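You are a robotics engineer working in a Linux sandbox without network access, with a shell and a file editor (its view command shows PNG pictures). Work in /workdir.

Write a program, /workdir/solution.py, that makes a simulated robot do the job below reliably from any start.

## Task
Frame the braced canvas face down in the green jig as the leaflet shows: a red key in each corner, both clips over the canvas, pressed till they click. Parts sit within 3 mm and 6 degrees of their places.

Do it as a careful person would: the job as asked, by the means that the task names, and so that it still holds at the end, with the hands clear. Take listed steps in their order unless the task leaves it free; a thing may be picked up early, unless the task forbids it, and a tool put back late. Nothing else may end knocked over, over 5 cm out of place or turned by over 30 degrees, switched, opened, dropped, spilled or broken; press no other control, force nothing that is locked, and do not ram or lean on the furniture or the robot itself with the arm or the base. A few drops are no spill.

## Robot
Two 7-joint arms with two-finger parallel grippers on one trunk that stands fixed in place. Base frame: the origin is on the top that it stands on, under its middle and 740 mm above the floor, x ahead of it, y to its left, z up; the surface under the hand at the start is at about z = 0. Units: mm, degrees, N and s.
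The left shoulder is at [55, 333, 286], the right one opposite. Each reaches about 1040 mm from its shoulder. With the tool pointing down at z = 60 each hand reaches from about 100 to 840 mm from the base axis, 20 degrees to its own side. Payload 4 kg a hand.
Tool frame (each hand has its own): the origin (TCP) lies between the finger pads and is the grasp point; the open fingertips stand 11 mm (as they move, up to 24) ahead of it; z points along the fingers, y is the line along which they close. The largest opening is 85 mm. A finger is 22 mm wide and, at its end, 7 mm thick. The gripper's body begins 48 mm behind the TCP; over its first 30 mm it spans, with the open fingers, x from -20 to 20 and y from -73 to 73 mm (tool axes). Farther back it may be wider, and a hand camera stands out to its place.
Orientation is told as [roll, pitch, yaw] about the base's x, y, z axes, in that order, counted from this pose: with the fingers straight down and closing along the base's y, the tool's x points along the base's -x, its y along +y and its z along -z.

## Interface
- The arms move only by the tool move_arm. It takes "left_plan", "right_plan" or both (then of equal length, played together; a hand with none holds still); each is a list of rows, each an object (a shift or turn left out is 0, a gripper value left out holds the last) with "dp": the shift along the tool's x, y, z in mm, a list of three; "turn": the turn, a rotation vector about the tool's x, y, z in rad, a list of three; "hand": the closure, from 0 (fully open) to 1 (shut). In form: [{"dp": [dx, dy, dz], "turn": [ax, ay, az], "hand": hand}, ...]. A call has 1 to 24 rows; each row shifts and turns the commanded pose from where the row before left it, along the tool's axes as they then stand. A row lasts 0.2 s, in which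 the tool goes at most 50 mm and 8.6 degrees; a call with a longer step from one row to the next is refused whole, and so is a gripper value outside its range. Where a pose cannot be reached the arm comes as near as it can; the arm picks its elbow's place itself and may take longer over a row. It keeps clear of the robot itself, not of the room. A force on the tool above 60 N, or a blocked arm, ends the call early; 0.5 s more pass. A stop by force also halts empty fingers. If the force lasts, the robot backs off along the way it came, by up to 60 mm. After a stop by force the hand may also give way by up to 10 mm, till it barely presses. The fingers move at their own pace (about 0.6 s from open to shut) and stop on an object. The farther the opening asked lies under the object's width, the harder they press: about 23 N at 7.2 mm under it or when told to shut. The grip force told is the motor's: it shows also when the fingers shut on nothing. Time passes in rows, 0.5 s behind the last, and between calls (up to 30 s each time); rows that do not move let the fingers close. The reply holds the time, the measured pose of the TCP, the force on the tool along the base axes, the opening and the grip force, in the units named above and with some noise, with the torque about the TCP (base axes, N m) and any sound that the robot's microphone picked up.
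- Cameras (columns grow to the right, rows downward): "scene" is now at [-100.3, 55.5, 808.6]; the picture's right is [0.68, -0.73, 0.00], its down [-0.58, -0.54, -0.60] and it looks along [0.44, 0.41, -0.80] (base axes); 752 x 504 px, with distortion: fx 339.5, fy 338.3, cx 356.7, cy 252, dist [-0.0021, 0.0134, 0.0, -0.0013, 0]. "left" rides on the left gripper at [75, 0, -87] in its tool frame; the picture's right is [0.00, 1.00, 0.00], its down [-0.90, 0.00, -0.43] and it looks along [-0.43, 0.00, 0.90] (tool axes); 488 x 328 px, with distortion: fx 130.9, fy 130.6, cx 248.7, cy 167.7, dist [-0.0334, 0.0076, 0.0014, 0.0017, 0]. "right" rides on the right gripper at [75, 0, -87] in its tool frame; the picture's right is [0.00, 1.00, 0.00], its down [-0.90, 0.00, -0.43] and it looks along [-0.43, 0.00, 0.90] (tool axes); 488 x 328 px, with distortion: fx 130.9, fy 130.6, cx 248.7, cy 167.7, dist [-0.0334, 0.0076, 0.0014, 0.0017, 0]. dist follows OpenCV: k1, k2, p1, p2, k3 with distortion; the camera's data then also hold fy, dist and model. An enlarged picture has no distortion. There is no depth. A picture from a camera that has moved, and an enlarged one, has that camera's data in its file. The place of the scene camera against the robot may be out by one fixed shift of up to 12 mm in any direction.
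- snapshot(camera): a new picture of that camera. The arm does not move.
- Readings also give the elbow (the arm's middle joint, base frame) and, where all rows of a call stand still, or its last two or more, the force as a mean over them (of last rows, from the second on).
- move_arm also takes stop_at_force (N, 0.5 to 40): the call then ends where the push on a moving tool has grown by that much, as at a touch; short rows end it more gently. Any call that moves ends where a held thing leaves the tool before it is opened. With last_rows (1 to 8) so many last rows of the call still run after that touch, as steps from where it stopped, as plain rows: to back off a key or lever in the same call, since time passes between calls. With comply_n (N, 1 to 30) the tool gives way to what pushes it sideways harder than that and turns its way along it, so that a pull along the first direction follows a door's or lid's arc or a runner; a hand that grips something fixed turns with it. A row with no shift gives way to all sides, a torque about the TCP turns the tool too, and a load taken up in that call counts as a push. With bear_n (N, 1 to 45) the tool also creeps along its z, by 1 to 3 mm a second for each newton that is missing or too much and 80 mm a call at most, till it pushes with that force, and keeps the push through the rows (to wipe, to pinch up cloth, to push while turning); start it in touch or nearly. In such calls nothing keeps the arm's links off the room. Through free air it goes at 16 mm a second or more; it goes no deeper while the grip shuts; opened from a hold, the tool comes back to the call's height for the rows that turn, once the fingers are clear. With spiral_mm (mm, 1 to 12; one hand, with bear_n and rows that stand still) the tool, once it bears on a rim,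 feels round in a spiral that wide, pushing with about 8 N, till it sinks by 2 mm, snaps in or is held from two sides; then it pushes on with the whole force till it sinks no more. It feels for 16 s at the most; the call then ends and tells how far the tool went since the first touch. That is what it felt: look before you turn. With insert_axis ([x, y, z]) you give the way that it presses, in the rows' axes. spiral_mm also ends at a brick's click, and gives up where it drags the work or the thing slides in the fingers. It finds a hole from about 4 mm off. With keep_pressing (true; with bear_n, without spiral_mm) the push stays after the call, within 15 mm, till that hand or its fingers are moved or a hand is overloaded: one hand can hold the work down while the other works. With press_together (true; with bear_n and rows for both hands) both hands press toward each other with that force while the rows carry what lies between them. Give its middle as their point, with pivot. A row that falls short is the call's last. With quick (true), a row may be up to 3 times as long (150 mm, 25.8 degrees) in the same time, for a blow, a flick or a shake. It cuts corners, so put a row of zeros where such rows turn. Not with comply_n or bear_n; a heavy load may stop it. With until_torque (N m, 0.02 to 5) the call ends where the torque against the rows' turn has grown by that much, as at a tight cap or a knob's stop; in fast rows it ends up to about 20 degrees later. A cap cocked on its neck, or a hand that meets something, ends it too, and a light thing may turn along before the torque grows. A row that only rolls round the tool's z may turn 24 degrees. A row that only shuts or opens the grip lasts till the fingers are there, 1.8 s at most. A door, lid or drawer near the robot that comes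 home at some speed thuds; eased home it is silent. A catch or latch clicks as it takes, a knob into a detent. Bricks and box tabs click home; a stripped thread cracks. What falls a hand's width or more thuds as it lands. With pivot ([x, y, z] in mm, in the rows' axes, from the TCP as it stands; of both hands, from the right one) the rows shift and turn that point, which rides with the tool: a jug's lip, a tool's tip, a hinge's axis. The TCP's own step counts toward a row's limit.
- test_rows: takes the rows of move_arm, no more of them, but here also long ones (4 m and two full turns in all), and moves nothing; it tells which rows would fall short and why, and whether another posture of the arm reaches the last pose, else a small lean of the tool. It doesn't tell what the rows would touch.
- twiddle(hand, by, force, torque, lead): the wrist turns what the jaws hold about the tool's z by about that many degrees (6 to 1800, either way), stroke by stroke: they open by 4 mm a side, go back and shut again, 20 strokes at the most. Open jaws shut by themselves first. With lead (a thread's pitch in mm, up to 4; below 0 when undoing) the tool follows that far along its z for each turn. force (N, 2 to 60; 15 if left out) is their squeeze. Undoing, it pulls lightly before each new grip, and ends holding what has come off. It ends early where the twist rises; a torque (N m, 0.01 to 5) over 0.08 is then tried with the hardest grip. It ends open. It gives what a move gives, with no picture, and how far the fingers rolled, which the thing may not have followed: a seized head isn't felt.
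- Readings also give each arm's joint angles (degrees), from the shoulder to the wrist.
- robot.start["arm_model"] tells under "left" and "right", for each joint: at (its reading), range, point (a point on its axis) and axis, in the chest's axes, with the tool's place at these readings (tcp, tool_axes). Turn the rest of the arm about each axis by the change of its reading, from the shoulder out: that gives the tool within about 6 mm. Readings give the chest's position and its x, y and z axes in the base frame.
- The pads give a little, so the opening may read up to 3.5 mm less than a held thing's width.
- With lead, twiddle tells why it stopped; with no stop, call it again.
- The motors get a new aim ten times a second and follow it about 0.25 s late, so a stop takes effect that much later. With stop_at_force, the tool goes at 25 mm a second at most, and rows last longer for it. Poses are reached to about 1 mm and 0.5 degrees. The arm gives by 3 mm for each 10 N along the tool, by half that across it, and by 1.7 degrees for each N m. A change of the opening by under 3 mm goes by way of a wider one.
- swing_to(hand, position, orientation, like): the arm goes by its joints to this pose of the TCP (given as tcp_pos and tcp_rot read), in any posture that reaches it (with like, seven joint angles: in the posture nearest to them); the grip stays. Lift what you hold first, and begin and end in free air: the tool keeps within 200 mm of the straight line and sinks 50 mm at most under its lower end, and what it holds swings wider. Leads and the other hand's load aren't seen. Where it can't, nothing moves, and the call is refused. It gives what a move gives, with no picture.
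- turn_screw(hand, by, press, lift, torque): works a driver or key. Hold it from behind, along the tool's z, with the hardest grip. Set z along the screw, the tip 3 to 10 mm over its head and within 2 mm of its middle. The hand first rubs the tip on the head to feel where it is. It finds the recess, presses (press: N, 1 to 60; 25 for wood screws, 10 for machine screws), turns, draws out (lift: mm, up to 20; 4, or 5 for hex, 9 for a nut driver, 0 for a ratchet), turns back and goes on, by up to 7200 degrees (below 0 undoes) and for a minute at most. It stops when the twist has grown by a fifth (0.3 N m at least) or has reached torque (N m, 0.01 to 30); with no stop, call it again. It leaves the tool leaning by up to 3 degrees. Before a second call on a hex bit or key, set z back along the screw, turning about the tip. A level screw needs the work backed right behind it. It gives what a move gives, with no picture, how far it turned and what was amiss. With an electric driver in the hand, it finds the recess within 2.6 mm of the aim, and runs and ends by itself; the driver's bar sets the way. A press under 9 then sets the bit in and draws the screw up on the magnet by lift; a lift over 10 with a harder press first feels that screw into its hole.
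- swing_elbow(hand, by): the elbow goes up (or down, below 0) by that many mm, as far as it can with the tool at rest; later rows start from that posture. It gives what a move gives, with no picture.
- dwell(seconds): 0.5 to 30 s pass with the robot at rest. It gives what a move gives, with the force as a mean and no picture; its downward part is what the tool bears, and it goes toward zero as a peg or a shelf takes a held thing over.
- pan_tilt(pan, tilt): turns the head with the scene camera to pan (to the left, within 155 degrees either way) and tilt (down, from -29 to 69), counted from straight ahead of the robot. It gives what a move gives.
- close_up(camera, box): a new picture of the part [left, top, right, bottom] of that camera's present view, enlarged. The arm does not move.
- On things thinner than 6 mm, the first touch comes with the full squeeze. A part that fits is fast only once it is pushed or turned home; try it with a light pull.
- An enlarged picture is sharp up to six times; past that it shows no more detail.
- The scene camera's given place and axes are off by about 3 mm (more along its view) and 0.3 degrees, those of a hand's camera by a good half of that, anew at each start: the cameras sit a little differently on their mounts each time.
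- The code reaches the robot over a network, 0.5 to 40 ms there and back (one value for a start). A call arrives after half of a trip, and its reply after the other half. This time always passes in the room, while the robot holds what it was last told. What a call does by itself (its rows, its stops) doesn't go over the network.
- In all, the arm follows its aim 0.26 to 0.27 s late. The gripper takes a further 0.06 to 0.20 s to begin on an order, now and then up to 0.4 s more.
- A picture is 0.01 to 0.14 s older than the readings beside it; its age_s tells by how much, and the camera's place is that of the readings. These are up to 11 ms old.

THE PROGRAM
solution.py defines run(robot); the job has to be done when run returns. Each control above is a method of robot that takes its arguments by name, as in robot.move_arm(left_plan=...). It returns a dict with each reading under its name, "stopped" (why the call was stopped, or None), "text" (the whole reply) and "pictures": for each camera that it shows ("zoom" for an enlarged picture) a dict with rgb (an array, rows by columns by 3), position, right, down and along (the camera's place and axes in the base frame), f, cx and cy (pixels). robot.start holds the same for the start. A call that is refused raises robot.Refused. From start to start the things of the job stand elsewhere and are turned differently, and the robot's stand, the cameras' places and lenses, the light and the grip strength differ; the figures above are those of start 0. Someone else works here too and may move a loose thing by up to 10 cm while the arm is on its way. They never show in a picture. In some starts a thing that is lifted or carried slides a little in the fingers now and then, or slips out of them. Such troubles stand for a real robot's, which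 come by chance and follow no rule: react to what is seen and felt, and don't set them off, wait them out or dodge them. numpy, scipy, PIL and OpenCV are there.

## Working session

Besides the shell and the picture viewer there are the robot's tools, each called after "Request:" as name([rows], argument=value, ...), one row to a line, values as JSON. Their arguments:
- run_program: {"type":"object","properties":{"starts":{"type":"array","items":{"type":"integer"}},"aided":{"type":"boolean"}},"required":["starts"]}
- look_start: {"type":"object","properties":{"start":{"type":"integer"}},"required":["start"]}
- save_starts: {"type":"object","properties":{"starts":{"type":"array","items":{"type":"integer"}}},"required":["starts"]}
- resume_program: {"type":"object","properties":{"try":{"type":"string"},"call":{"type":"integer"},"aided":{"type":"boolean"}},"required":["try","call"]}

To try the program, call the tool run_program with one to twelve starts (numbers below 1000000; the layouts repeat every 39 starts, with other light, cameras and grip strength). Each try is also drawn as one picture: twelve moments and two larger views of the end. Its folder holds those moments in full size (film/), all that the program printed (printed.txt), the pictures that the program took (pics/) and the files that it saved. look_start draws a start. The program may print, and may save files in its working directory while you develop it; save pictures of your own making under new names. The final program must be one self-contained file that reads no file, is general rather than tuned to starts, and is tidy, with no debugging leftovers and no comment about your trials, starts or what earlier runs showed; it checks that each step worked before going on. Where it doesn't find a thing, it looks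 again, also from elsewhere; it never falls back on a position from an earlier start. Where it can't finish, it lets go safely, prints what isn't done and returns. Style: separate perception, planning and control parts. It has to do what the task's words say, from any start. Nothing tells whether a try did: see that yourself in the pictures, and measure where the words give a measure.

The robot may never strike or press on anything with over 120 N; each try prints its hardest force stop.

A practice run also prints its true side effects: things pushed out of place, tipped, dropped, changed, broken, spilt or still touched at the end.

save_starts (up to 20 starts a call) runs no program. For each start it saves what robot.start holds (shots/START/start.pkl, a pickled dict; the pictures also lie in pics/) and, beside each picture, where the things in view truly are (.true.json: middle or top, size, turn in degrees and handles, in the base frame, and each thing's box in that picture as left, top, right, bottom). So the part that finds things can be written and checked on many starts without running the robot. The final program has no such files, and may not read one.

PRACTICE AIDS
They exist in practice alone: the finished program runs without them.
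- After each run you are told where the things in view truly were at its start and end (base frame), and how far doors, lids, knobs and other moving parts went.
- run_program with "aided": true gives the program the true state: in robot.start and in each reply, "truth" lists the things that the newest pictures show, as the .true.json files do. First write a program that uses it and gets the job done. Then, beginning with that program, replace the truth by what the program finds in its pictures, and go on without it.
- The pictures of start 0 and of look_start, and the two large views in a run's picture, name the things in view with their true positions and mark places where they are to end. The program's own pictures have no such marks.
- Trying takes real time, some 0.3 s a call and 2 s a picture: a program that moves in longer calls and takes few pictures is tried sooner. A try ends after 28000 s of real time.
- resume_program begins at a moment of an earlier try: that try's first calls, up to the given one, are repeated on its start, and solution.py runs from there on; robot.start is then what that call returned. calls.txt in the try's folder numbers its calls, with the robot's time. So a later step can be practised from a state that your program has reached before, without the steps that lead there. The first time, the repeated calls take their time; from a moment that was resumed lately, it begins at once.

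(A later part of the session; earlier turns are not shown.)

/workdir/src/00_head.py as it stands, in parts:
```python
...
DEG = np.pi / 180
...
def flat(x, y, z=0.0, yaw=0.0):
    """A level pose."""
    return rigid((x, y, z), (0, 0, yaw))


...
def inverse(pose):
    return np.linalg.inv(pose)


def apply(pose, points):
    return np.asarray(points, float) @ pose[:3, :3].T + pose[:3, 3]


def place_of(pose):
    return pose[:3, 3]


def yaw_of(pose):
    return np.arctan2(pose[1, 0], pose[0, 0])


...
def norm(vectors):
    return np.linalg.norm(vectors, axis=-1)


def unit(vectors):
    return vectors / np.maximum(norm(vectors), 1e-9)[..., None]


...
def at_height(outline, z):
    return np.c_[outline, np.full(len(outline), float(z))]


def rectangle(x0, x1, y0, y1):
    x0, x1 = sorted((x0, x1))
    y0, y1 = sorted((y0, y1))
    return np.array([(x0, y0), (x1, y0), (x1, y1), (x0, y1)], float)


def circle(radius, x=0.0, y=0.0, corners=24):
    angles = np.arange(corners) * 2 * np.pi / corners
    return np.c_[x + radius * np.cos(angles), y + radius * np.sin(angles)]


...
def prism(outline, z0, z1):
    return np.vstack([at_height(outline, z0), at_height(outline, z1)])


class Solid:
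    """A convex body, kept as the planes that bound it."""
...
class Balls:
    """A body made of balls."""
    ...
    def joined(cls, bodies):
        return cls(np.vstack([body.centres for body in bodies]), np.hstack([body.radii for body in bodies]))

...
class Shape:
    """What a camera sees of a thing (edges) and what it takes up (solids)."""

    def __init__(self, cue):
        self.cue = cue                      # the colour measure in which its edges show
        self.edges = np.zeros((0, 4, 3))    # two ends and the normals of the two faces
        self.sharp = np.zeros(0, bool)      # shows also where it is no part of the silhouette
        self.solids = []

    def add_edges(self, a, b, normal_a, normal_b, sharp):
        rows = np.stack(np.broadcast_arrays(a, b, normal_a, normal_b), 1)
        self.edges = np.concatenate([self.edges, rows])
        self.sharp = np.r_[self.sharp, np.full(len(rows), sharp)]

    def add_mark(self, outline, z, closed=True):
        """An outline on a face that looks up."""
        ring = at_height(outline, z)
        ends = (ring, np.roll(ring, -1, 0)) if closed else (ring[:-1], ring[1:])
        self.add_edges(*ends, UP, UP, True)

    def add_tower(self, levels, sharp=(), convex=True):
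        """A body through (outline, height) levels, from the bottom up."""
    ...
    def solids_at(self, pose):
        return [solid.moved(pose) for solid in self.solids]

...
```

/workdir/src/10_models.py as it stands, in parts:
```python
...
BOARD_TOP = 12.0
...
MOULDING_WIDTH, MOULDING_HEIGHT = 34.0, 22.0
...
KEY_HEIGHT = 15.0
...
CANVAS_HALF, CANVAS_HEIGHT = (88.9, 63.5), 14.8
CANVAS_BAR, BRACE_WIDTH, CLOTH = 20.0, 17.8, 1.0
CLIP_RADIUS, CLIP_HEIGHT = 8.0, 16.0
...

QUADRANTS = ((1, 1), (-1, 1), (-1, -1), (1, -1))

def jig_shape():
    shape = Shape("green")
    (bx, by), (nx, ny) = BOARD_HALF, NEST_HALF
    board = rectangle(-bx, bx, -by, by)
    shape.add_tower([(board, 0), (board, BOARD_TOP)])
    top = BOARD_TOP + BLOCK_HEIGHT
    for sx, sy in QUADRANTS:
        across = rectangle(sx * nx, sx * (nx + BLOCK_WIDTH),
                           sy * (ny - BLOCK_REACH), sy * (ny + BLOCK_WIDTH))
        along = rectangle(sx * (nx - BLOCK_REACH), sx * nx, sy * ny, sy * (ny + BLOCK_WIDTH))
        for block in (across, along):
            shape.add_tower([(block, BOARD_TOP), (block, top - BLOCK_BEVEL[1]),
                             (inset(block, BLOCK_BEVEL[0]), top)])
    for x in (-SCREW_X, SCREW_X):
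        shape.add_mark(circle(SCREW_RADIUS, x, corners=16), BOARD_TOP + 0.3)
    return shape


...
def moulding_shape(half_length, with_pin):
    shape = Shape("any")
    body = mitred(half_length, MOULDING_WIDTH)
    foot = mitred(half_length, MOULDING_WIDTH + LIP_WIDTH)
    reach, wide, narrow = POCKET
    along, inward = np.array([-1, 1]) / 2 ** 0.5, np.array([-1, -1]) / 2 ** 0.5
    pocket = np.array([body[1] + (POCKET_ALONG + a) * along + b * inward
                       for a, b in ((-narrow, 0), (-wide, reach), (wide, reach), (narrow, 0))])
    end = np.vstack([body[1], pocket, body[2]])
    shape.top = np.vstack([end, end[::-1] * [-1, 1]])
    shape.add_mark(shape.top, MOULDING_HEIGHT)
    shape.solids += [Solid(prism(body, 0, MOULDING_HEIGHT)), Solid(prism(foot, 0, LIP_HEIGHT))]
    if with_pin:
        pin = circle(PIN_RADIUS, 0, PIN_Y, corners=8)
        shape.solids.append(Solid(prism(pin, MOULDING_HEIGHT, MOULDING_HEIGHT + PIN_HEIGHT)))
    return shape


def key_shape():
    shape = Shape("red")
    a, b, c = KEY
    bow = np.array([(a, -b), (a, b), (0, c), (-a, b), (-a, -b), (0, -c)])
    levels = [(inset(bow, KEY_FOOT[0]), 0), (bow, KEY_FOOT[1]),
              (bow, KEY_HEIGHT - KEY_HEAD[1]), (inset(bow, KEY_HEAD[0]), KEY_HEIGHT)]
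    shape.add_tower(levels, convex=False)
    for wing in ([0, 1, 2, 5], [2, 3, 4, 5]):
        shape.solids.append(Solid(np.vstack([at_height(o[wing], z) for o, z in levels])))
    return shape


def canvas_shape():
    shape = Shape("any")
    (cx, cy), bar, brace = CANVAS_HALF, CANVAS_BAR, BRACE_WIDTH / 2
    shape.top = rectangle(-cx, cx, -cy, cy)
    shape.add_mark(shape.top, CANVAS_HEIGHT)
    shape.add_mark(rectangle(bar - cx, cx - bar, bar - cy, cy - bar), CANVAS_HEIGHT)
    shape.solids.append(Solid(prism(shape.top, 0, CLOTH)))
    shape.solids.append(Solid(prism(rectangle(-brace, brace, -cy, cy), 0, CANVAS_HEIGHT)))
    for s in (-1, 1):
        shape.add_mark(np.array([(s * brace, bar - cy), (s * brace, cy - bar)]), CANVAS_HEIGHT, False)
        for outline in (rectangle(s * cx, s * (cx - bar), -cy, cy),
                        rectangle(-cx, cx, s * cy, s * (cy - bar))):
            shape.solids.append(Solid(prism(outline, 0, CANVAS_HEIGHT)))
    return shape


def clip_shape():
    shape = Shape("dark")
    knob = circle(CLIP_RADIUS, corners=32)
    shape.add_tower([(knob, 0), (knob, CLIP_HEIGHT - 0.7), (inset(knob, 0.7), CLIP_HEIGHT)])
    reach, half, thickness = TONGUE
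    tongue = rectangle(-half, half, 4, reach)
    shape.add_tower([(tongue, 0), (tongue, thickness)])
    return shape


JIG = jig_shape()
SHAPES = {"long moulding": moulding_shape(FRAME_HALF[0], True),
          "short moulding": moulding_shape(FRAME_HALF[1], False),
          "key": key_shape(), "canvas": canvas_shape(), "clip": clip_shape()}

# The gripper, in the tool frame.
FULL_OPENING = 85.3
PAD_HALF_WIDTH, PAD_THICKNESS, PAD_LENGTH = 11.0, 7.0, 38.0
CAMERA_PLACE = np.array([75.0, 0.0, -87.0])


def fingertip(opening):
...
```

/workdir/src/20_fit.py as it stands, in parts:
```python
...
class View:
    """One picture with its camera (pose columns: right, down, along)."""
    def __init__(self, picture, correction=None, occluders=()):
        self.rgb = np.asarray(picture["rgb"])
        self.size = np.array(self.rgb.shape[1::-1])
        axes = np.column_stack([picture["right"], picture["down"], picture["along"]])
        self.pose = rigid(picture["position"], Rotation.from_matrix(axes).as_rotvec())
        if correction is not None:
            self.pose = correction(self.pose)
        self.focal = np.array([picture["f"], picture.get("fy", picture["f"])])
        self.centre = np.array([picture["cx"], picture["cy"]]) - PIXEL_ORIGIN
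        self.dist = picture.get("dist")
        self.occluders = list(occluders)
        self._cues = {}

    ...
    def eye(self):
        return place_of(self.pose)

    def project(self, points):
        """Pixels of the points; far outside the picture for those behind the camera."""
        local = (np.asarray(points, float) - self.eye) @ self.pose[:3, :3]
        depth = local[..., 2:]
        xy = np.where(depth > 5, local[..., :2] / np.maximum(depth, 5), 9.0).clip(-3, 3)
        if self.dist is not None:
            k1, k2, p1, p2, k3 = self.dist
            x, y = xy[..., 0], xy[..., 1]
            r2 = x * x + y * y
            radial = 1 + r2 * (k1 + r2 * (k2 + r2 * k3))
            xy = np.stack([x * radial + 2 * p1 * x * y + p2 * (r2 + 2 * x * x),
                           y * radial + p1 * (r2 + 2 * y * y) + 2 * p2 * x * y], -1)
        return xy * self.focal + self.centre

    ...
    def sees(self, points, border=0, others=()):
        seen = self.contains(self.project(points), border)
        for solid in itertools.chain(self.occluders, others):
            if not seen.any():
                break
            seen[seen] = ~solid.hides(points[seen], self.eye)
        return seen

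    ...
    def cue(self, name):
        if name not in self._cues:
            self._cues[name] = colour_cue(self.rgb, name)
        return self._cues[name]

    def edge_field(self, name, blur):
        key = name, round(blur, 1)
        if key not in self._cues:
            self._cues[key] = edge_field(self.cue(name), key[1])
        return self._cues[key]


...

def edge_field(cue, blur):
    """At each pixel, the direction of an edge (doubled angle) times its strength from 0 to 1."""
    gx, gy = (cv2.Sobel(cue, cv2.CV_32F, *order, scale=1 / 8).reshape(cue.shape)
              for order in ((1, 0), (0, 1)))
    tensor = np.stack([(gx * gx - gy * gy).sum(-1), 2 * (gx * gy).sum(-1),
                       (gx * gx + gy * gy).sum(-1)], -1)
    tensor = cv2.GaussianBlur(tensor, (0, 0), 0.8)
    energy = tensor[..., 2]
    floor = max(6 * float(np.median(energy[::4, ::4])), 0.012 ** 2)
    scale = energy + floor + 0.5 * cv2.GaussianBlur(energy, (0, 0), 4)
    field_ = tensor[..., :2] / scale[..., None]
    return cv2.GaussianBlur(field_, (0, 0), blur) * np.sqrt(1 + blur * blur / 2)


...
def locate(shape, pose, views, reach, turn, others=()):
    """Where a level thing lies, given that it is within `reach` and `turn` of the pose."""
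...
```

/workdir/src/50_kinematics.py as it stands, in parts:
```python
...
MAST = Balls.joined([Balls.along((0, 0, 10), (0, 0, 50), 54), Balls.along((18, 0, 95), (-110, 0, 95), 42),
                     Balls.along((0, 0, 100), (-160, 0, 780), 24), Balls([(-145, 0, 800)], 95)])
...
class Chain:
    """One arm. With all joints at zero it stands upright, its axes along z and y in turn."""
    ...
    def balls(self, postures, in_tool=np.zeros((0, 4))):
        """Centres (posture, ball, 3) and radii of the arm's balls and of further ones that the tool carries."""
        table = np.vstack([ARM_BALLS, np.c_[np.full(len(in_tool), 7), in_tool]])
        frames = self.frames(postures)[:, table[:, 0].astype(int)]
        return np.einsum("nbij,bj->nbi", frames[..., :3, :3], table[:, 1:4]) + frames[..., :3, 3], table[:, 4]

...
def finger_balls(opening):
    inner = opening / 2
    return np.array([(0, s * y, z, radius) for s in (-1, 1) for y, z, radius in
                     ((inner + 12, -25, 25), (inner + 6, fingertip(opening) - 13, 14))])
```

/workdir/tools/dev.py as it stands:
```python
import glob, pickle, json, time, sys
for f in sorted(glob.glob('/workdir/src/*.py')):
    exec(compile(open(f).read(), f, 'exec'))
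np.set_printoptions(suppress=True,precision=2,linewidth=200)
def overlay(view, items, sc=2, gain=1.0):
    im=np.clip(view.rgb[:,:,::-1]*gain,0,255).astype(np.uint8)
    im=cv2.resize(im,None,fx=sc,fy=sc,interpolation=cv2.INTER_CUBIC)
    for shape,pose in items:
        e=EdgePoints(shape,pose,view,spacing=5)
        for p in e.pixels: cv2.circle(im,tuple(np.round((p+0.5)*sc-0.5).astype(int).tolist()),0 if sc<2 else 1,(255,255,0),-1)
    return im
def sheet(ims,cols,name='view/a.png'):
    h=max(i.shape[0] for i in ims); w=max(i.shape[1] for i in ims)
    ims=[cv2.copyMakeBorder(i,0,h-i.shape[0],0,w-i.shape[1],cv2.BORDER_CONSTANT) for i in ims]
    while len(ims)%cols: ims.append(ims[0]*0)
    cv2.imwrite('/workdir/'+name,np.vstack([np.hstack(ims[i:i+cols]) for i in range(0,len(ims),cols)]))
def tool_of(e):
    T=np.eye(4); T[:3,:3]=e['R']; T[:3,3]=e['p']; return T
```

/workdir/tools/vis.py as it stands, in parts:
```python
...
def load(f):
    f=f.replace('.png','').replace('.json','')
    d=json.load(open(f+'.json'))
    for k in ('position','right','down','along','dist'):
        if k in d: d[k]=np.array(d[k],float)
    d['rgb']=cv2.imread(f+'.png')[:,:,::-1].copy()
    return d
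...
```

View /workdir/view/a.png

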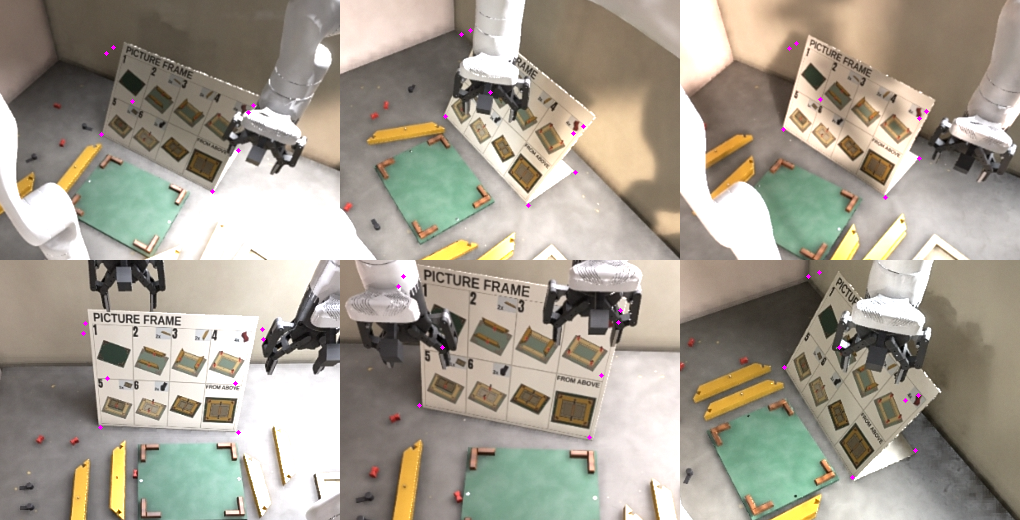

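```bash
cd /workdir; python - <<'E'
p='/workdir/src/20_fit.py'; s=open(p).read()
a=s.index("        if self.dist is not None:"); b=s.index("        return xy * self.focal + self.centre")
s=s[:a]+s[b:]
s=s.replace('        self.dist = picture.get("dist")\n','')
s=s.replace("9.0).clip(-3, 3)","9.0).clip(-9, 9)")
open(p,'w').write(s)
p='/workdir/src/00_head.py'; s=open(p).read()
s=s.replace('''    def __init__(self, cue):
        self.cue = cue                      # the colour measure in which its edges show
''','''    def __init__(self, cue, period=2 * np.pi):
        self.cue = cue                      # the colour measure in which its edges show
        self.period = period                # the turn about z after which it looks the same
        self.plan = []                      # (outline, height): what it is sought by from above
''')
open(p,'w').write(s)
p='/workdir/src/10_models.py'; s=open(p).read()
s=s.replace('''    shape = Shape("green")
''','''    shape = Shape("green", np.pi)
''').replace('''    shape.add_tower([(board, 0), (board, BOARD_TOP)])
''','''    shape.add_tower([(board, 0), (board, BOARD_TOP)])
    shape.plan = [(board, BOARD_TOP)]
''')
s=s.replace('''    shape.top = np.vstack([end, end[::-1] * [-1, 1]])
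    shape.add_mark(shape.top, MOULDING_HEIGHT)
''','''    top = np.vstack([end, end[::-1] * [-1, 1]])
    shape.add_mark(top, MOULDING_HEIGHT)
    shape.plan = [(top, MOULDING_HEIGHT)]
''')
s=s.replace('Shape("red")','Shape("red", np.pi)').replace('''    shape.add_tower(levels, convex=False)
''','''    shape.add_tower(levels, convex=False)
    shape.plan = [(bow, KEY_HEIGHT / 2)]
''')
a=s.index("def canvas_shape"); b=s.index("    shape.solids.append(Solid(prism(rectangle(-brace")
s=s[:a]+'''def canvas_shape():
    shape = Shape("any", np.pi)
    (cx, cy), bar, brace = CANVAS_HALF, CANVAS_BAR, BRACE_WIDTH / 2
    outer, inner = rectangle(-cx, cx, -cy, cy), rectangle(bar - cx, cx - bar, bar - cy, cy - bar)
    shape.plan = [(outline, CANVAS_HEIGHT) for outline in
                  (outer, inner, rectangle(-brace, brace, bar - cy, cy - bar))]
    shape.add_mark(outer, CANVAS_HEIGHT)
    shape.add_mark(inner, CANVAS_HEIGHT)
    shape.solids.append(Solid(prism(outer, 0, CLOTH)))
'''+s[b:]
s=s.replace('''    shape.add_tower([(tongue, 0), (tongue, thickness)])
    return shape
''','''    shape.add_tower([(tongue, 0), (tongue, thickness)])
    shape.plan = [(knob, CLIP_HEIGHT), (rectangle(-half, half, CLIP_RADIUS, reach), thickness)]
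    return shape


def leaflet_shape():
    """A board that leans back, away from its foot edge along x, with a prop behind it."""
    shape = Shape("any")
    half, lean, height, depth = LEAFLET
    face = np.array([(-half, 0, 0), (half, 0, 0), (half, lean, height), (-half, lean, height)])
    normal = unit(np.array([0, -height, lean]))
    shape.add_edges(face, np.roll(face, -1, 0), normal, normal, True)
    shape.solids.append(Solid(np.vstack([face, (-half, depth, 0), (half, depth, 0)])))
    return shape
''')
s=s.replace("QUADRANTS =","LEAFLET = (210.0, 145.0, 265.0, 193.0)      # half width, lean of the top edge, height, depth\n\nQUADRANTS =")
s=s.replace("JIG = jig_shape()","JIG, STANDING_LEAFLET = jig_shape(), leaflet_shape()")
open(p,'w').write(s)
E
cat > src/30_search.py <<'E'


# ======================================================================================
# Perception, part 2: searching the table from above
# ======================================================================================

class Chart:
    """A grid over a level area, onto which views are laid."""

    def __init__(self, frame, low, high, cell):
        self.frame, self.cell = frame @ flat(*low), cell
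        self.size = np.ceil(np.subtract(high, low) / cell).astype(int)

    def points(self, cells, z):
        return apply(self.frame, at_height(np.asarray(cells) * self.cell, z))

    def laid(self, view, image, z):
        """The image of a view as seen from above at height z, and how much each cell of it counts."""
        to_camera = inverse(view.pose) @ self.frame @ flat(0, 0, z) @ np.diag([self.cell, self.cell, 1, 1])
        lens = np.array([(view.focal[0], 0, view.centre[0]), (0, view.focal[1], view.centre[1]), (0, 0, 1)])
        coarse = np.maximum(self.size // 6, 2)
        axes = [(np.arange(n) + 0.5) * size / n - 0.5 for n, size in zip(coarse, self.size)]
        points = self.points(np.stack(np.meshgrid(*axes), -1).reshape(-1, 2), z)
        seen = view.sees(points, border=3)
        if not seen.any():
            return None, None
        detail = self.cell * view.focal[0] / norm(points - view.eye)
        blur = 0.4 * np.median(detail[seen])
        image = cv2.warpPerspective(cv2.GaussianBlur(image, (0, 0), blur), lens @ to_camera[:3, [0, 1, 3]],
                                    tuple(self.size), flags=cv2.INTER_LINEAR | cv2.WARP_INVERSE_MAP,
                                    borderMode=cv2.BORDER_REPLICATE)
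        weight = (seen * np.minimum(detail, 1) ** 2).reshape(coarse[::-1]).astype(np.float32)
        return image.reshape(*self.size[::-1], -1), cv2.resize(weight, tuple(self.size))

    def edges(self, views, cue, z, blur):
        """The edge field of all views together, as complex numbers."""
        total, weights = np.zeros((*self.size[::-1], 2), np.float32), np.float32(1e-3)
        for view in views:
            image, weight = self.laid(view, view.cue(cue), z)
            if image is not None:
                x, y, w, h = cv2.boundingRect((weight > 0).astype(np.uint8))
                part = np.s_[y:y + h, x:x + w]
                total[part] += weight[part][..., None] * edge_field(image[part], blur, weight[part] > 0)
                weights = weights + weight
        return (total[..., 0] + 1j * total[..., 1]) / weights

    def matches(self, shape, views, count, z=0.0):
        """The level poses, best first, at which the shape's plan agrees with the edges in the views."""
        radius = max(norm(outline).max() for outline, _ in shape.plan)
        padded = [fft.next_fast_len(int(n + radius / self.cell)) for n in self.size[::-1]]
        layers = {}
        for outline, height in shape.plan:
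            layers.setdefault(height, []).append(along_outline(outline, self.cell))
        layers = [(fft.fft2(self.edges(views, shape.cue, z + height, 1.2), padded), *np.hstack(parts))
                  for height, parts in layers.items()]
        total = sum(len(places) for _, places, _ in layers)
        best, best_yaw = np.full(padded, -1, np.float32), np.zeros(padded, np.float32)
        for yaw in np.linspace(0, shape.period, int(shape.period * radius / self.cell / 3.5), endpoint=False):
            spectrum = 0
            for edges, places, directions in layers:
                cells, stencil = places * np.exp(1j * yaw) / self.cell, np.zeros(padded, np.complex64)
                np.add.at(stencil, (np.round(cells.imag).astype(int), np.round(cells.real).astype(int)),
                          -(directions * np.exp(1j * yaw)) ** 2)
                spectrum = spectrum + edges * fft.fft2(stencil).conj()
            score = fft.ifft2(spectrum).real / total
            best_yaw[score > best] = yaw
            best = np.maximum(best, score)
        best = best[:self.size[1], :self.size[0]].copy()
        found = []
        for _ in range(count):
            row, column = np.unravel_index(np.argmax(best), best.shape)
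            pose = self.frame @ flat(column * self.cell, row * self.cell, z, best_yaw[row, column])
            found.append((float(best[row, column]), pose))
            cv2.circle(best, (int(column), int(row)), int(16 / self.cell), -1, -1)
        return found


def along_outline(outline, spacing):
    """Places and directions along a closed outline, as complex numbers."""
    ring = np.r_[outline, outline[:1]] @ [1, 1j]
    run = np.r_[0, np.cumsum(np.abs(np.diff(ring)))]
    at = np.arange(spacing / 2, run[-1], spacing)
    sides = np.diff(ring)[np.searchsorted(run, at) - 1]
    return np.array([np.interp(at, run, ring), sides / np.abs(sides)])
E
python - <<'E'
p='/workdir/src/20_fit.py'; s=open(p).read()
s=s.replace("def edge_field(cue, blur):","def edge_field(cue, blur, valid=np.s_[:]):")
s=s.replace("np.median(energy[::4, ::4])","np.median(energy[valid].ravel()[::7])")
open(p,'w').write(s)
E
cat > /tmp/t5.py <<'E'
exec(open('/workdir/tools/dev.py').read())
ims=[]; out={}
for k in range(20):
    s=pickle.load(open('shots/%d/start.pkl'%k,'rb'))
    C={a:Chain(s['arm_model'][a],s['chest position']) for a in ('left','right')}
    occ=[MAST]
    for a in C:
        c,r=C[a].balls(np.radians(s[a+'_joint angles']),finger_balls(85)); occ+=[Balls(c[0],r),C[a].column()]
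    v=View(s['pictures']['scene'],occluders=[Balls.joined([Balls(MAST.centres[:-12],MAST.radii[:-12])]+occ[1:])])
    t=time.time()
    m=Chart(np.eye(4),(-100,-700),(900,900),4).matches(JIG,[v],2); t1=time.time()
    f=locate(JIG,m[0][1],[v],10,4*DEG); J=f.pose
    if (J[:3,1]@place_of(J))<0: J=J@flat(0,0,0,np.pi)
    t2=time.time()
    g=locate(STANDING_LEAFLET,J@flat(0,190),[v],160,20*DEG); L=g.pose@flat(0,96.5)
    tr=[x for f_ in glob.glob('shots/%d/pics/*.true.json'%k) for x in json.load(open(f_))['things'] if x['name']=='picture frame leaflet']
    print(k,'%.2f %.2f'%(m[0][0],f.score),place_of(J)[:2].round(1),round(yaw_of(J)/DEG,1),'| leaflet %.2f'%g.score,place_of(L)[:2].round(),round(yaw_of(L)/DEG),(tr[0]['centre'][:2],tr[0]['yaw']) if tr else '',place_of(inverse(J)@g.pose)[:2].round(),'t %.1f %.1f %.1f'%(t1-t,t2-t1,time.time()-t2))
    out[k]=J
pickle.dump(out,open('/workdir/tools/jigs.pkl','wb'))
E
python /tmp/t5.py
```

```text
0 0.48 0.93 [301.5 402.9] -90.0 | leaflet 0.75 [613. 371.] -88  [ 36. 215.] t 0.2 0.1 0.2
1 0.69 0.88 [288.9 -90.9] -89.6 | leaflet 0.79 [573. -81.] -90 ([574.0, -92.0], -90.0) [ -8. 188.] t 0.2 0.1 0.2
2 0.61 0.80 [293.5 296.8] -90.2 | leaflet 0.92 [559. 292.] -93 ([563.0, 298.0], -93.0) [ -0. 169.] t 0.1 0.0 0.2
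3 0.68 0.78 [291.1   2.3] -90.1 | leaflet 0.97 [603. -44.] -88 ([605.0, -46.0], -88.0) [ 50. 216.] t 0.1 0.1 0.2
4 0.65 0.84 [351.7 220.8] -134.7 | leaflet 0.85 [564.  36.] -131 ([558.0, 30.0], -131.0) [-11. 184.] t 0.1 0.0 0.2
5 0.64 0.93 [305.3 298.6] -90.2 | leaflet 0.74 [576. 218.] -87 ([560.0, 218.0], -87.0) [ 85. 174.] t 0.1 0.1 0.2
6 0.48 0.90 [248.1 352.5] -89.8 | leaflet 0.79 [548. 346.] -99 ([542.0, 344.0], -99.0) [ -8. 205.] t 0.1 0.0 0.2
7 0.68 0.88 [ 296.2 -105.4] -90.1 | leaflet 0.81 [591. -30.] -86 ([587.0, -25.0], -86.0) [-70. 198.] t 0.1 0.1 0.3
8 0.66 0.83 [297.2 -94.8] -90.1 | leaflet 0.98 [577. -44.] -95 ([572.0, -49.0], -94.0) [-59. 184.] t 0.1 0.1 0.2
9 0.68 0.83 [289.8 -98.3] -90.1 | leaflet 1.00 [563. -24.] -89 ([565.0, -26.0], -89.0) [-73. 177.] t 0.1 0.1 0.2
10 0.67 0.82 [288.5  -7.2] -90.2 | leaflet 0.96 [579.  38.] -101 ([585.0, 46.0], -101.0) [-64. 195.] t 0.1 0.1 0.2
11 0.68 0.81 [ 286.7 -105.5] -90.3 | leaflet 0.96 [575.  -2.] -95 ([579.0, 5.0], -95.0) [-113.  192.] t 0.1 0.0 0.2
12 0.64 0.82 [293.1 292.1] -90.2 | leaflet 0.98 [581. 366.] -83  [-63. 192.] t 0.1 0.0 0.2
13 0.69 0.84 [294.   -2.7] -89.8 | leaflet 0.96 [609.  71.] -86 ([609.0, 71.0], -87.0) [-67. 219.] t 0.1 0.0 0.2
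14 0.50 0.82 [296.3 394.4] -89.7 | leaflet 0.92 [603. 333.] -91  [ 62. 210.] t 0.1 0.1 0.2
15 0.62 0.84 [301.8 304.3] -89.8 | leaflet 0.82 [547. 226.] -97 ([536.0, 219.0], -97.0) [ 67. 149.] t 0.2 0.1 0.2
16 0.50 0.86 [289.7 392.5] -90.0 | leaflet 0.94 [561. 418.] -90  [-26. 175.] t 0.2 0.1 0.2
17 0.67 0.85 [304.  -56.9] -89.9 | leaflet 0.69 [ 587. -117.] -97 ([576.0, -111.0], -97.0) [ 49. 187.] t 0.1 0.1 0.2
18 0.66 0.81 [341.9 212.9] -135.4 | leaflet 0.80 [553.  54.] -138 ([561.0, 60.0], -138.0) [-43. 165.] t 0.1 0.1 0.2
19 0.64 0.81 [295.5 -96.8] -89.9 | leaflet 0.92 [608. -26.] -88 ([609.0, -30.0], -88.0) [-67. 217.] t 0.2 0.1 0.2
```

```bash
cd /workdir; cat > /tmp/t6.py <<'E'
exec(open('/workdir/tools/dev.py').read())
from scipy.signal import find_peaks
JJ=pickle.load(open('/workdir/tools/jigs.pkl','rb')); ims=[]
for k in range(20):
    s=pickle.load(open('shots/%d/start.pkl'%k,'rb'))
    C={a:Chain(s['arm_model'][a],s['chest position']) for a in ('left','right')}
    occ=[]
    for a in C:
        c,r=C[a].balls(np.radians(s[a+'_joint angles']),finger_balls(85)); occ+=[Balls(c[0],r),C[a].column()]
    J=JJ[k]; v=View(s['pictures']['scene'],occluders=[Balls.joined(occ)])
    g=locate(STANDING_LEAFLET,J@flat(0,190),[v],160,20*DEG); v.occluders+=STANDING_LEAFLET.solids_at(g.pose)
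    res=[]
    for name,F,lo,hi in (('left',J@flat(0,0,0,np.pi/2),(-350,300),(400,1000)),('back',J,(-580,250),(800,800)),('front',J@flat(0,0,0,np.pi),(-600,200),(600,700))):
        ch=Chart(F,lo,hi,4); e=ch.edges([v],'any',0,1.0); w=ch.laid(v,v.cue('any'),0)[1]>0
        p=(-e.real*w).sum(1)/(w.sum(1)+20)
        i,_=find_peaks(p,height=0.12); i=i[np.argsort(-p[i])][:3]
        res.append(name+' '+' '.join('%d:%.2f'%(lo[1]+4*j,p[j]) for j in i))
    print(k,' | '.join(res))
    if k in (0,4,7,10,15,17):
        ch=Chart(J,(-900,-500),(900,700),4); im=ch.laid(v,v.rgb.astype(np.float32),0)[0][::-1,:,::-1]; ims.append((255*(im/255)**0.6).astype(np.uint8))
sheet(ims,3)
E
python /tmp/t6.py
```

```text
0 left 600:0.65 580:0.26 | back 442:0.52 466:0.40 738:0.30 | front 376:0.82
1 left 612:0.63 596:0.56 360:0.19 | back 446:0.66 706:0.65 462:0.50 | front 376:0.71
2 left 592:0.66 | back 438:0.55 454:0.54 586:0.23 | front 372:0.68
3 left 596:0.62 304:0.19 | back 458:0.61 750:0.26 | front 372:0.76
4 left 600:0.75 576:0.27 | back 438:0.51 450:0.46 582:0.22 | front 376:0.62 300:0.30 252:0.22
5 left 608:0.67 | back 446:0.65 462:0.59 678:0.23 | front 376:0.64
6 left 600:0.66 580:0.37 | back 442:0.48 458:0.40 | front 372:0.61
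7 left 604:0.60 316:0.32 | back 446:0.57 462:0.47 714:0.20 | front 376:0.74
8 left 604:0.58 328:0.23 644:0.18 | back 438:0.57 458:0.55 678:0.20 | front 372:0.74
9 left 608:0.53 304:0.34 644:0.16 | back 442:0.56 462:0.55 686:0.21 | front 376:0.70
10 left 596:0.64 308:0.27 508:0.12 | back 438:0.73 454:0.66 | front 372:0.71
11 left 596:0.56 340:0.24 656:0.17 | back 458:0.55 442:0.51 686:0.15 | front 372:0.70
12 left 600:0.68 324:0.23 | back 442:0.61 718:0.16 674:0.15 | front 376:0.68
13 left 596:0.68 324:0.26 | back 454:0.49 442:0.46 750:0.16 | front 372:0.72
14 left 592:0.64 | back 438:0.44 458:0.37 726:0.26 | front 372:0.72
15 left 604:0.58 584:0.38 | back 442:0.66 462:0.51 | front 376:0.65
16 left 592:0.63 316:0.15 356:0.13 | back 442:0.55 458:0.51 682:0.37 | front 372:0.71
17 left 612:0.48 308:0.21 | back 462:0.55 | front 376:0.69
18 left 592:0.75 572:0.33 320:0.26 | back 454:0.57 | front 376:0.70 448:0.21 244:0.15
19 left 596:0.54 612:0.43 308:0.31 | back 458:0.50 750:0.20 422:0.18 | front 372:0.70 612:0.12
```

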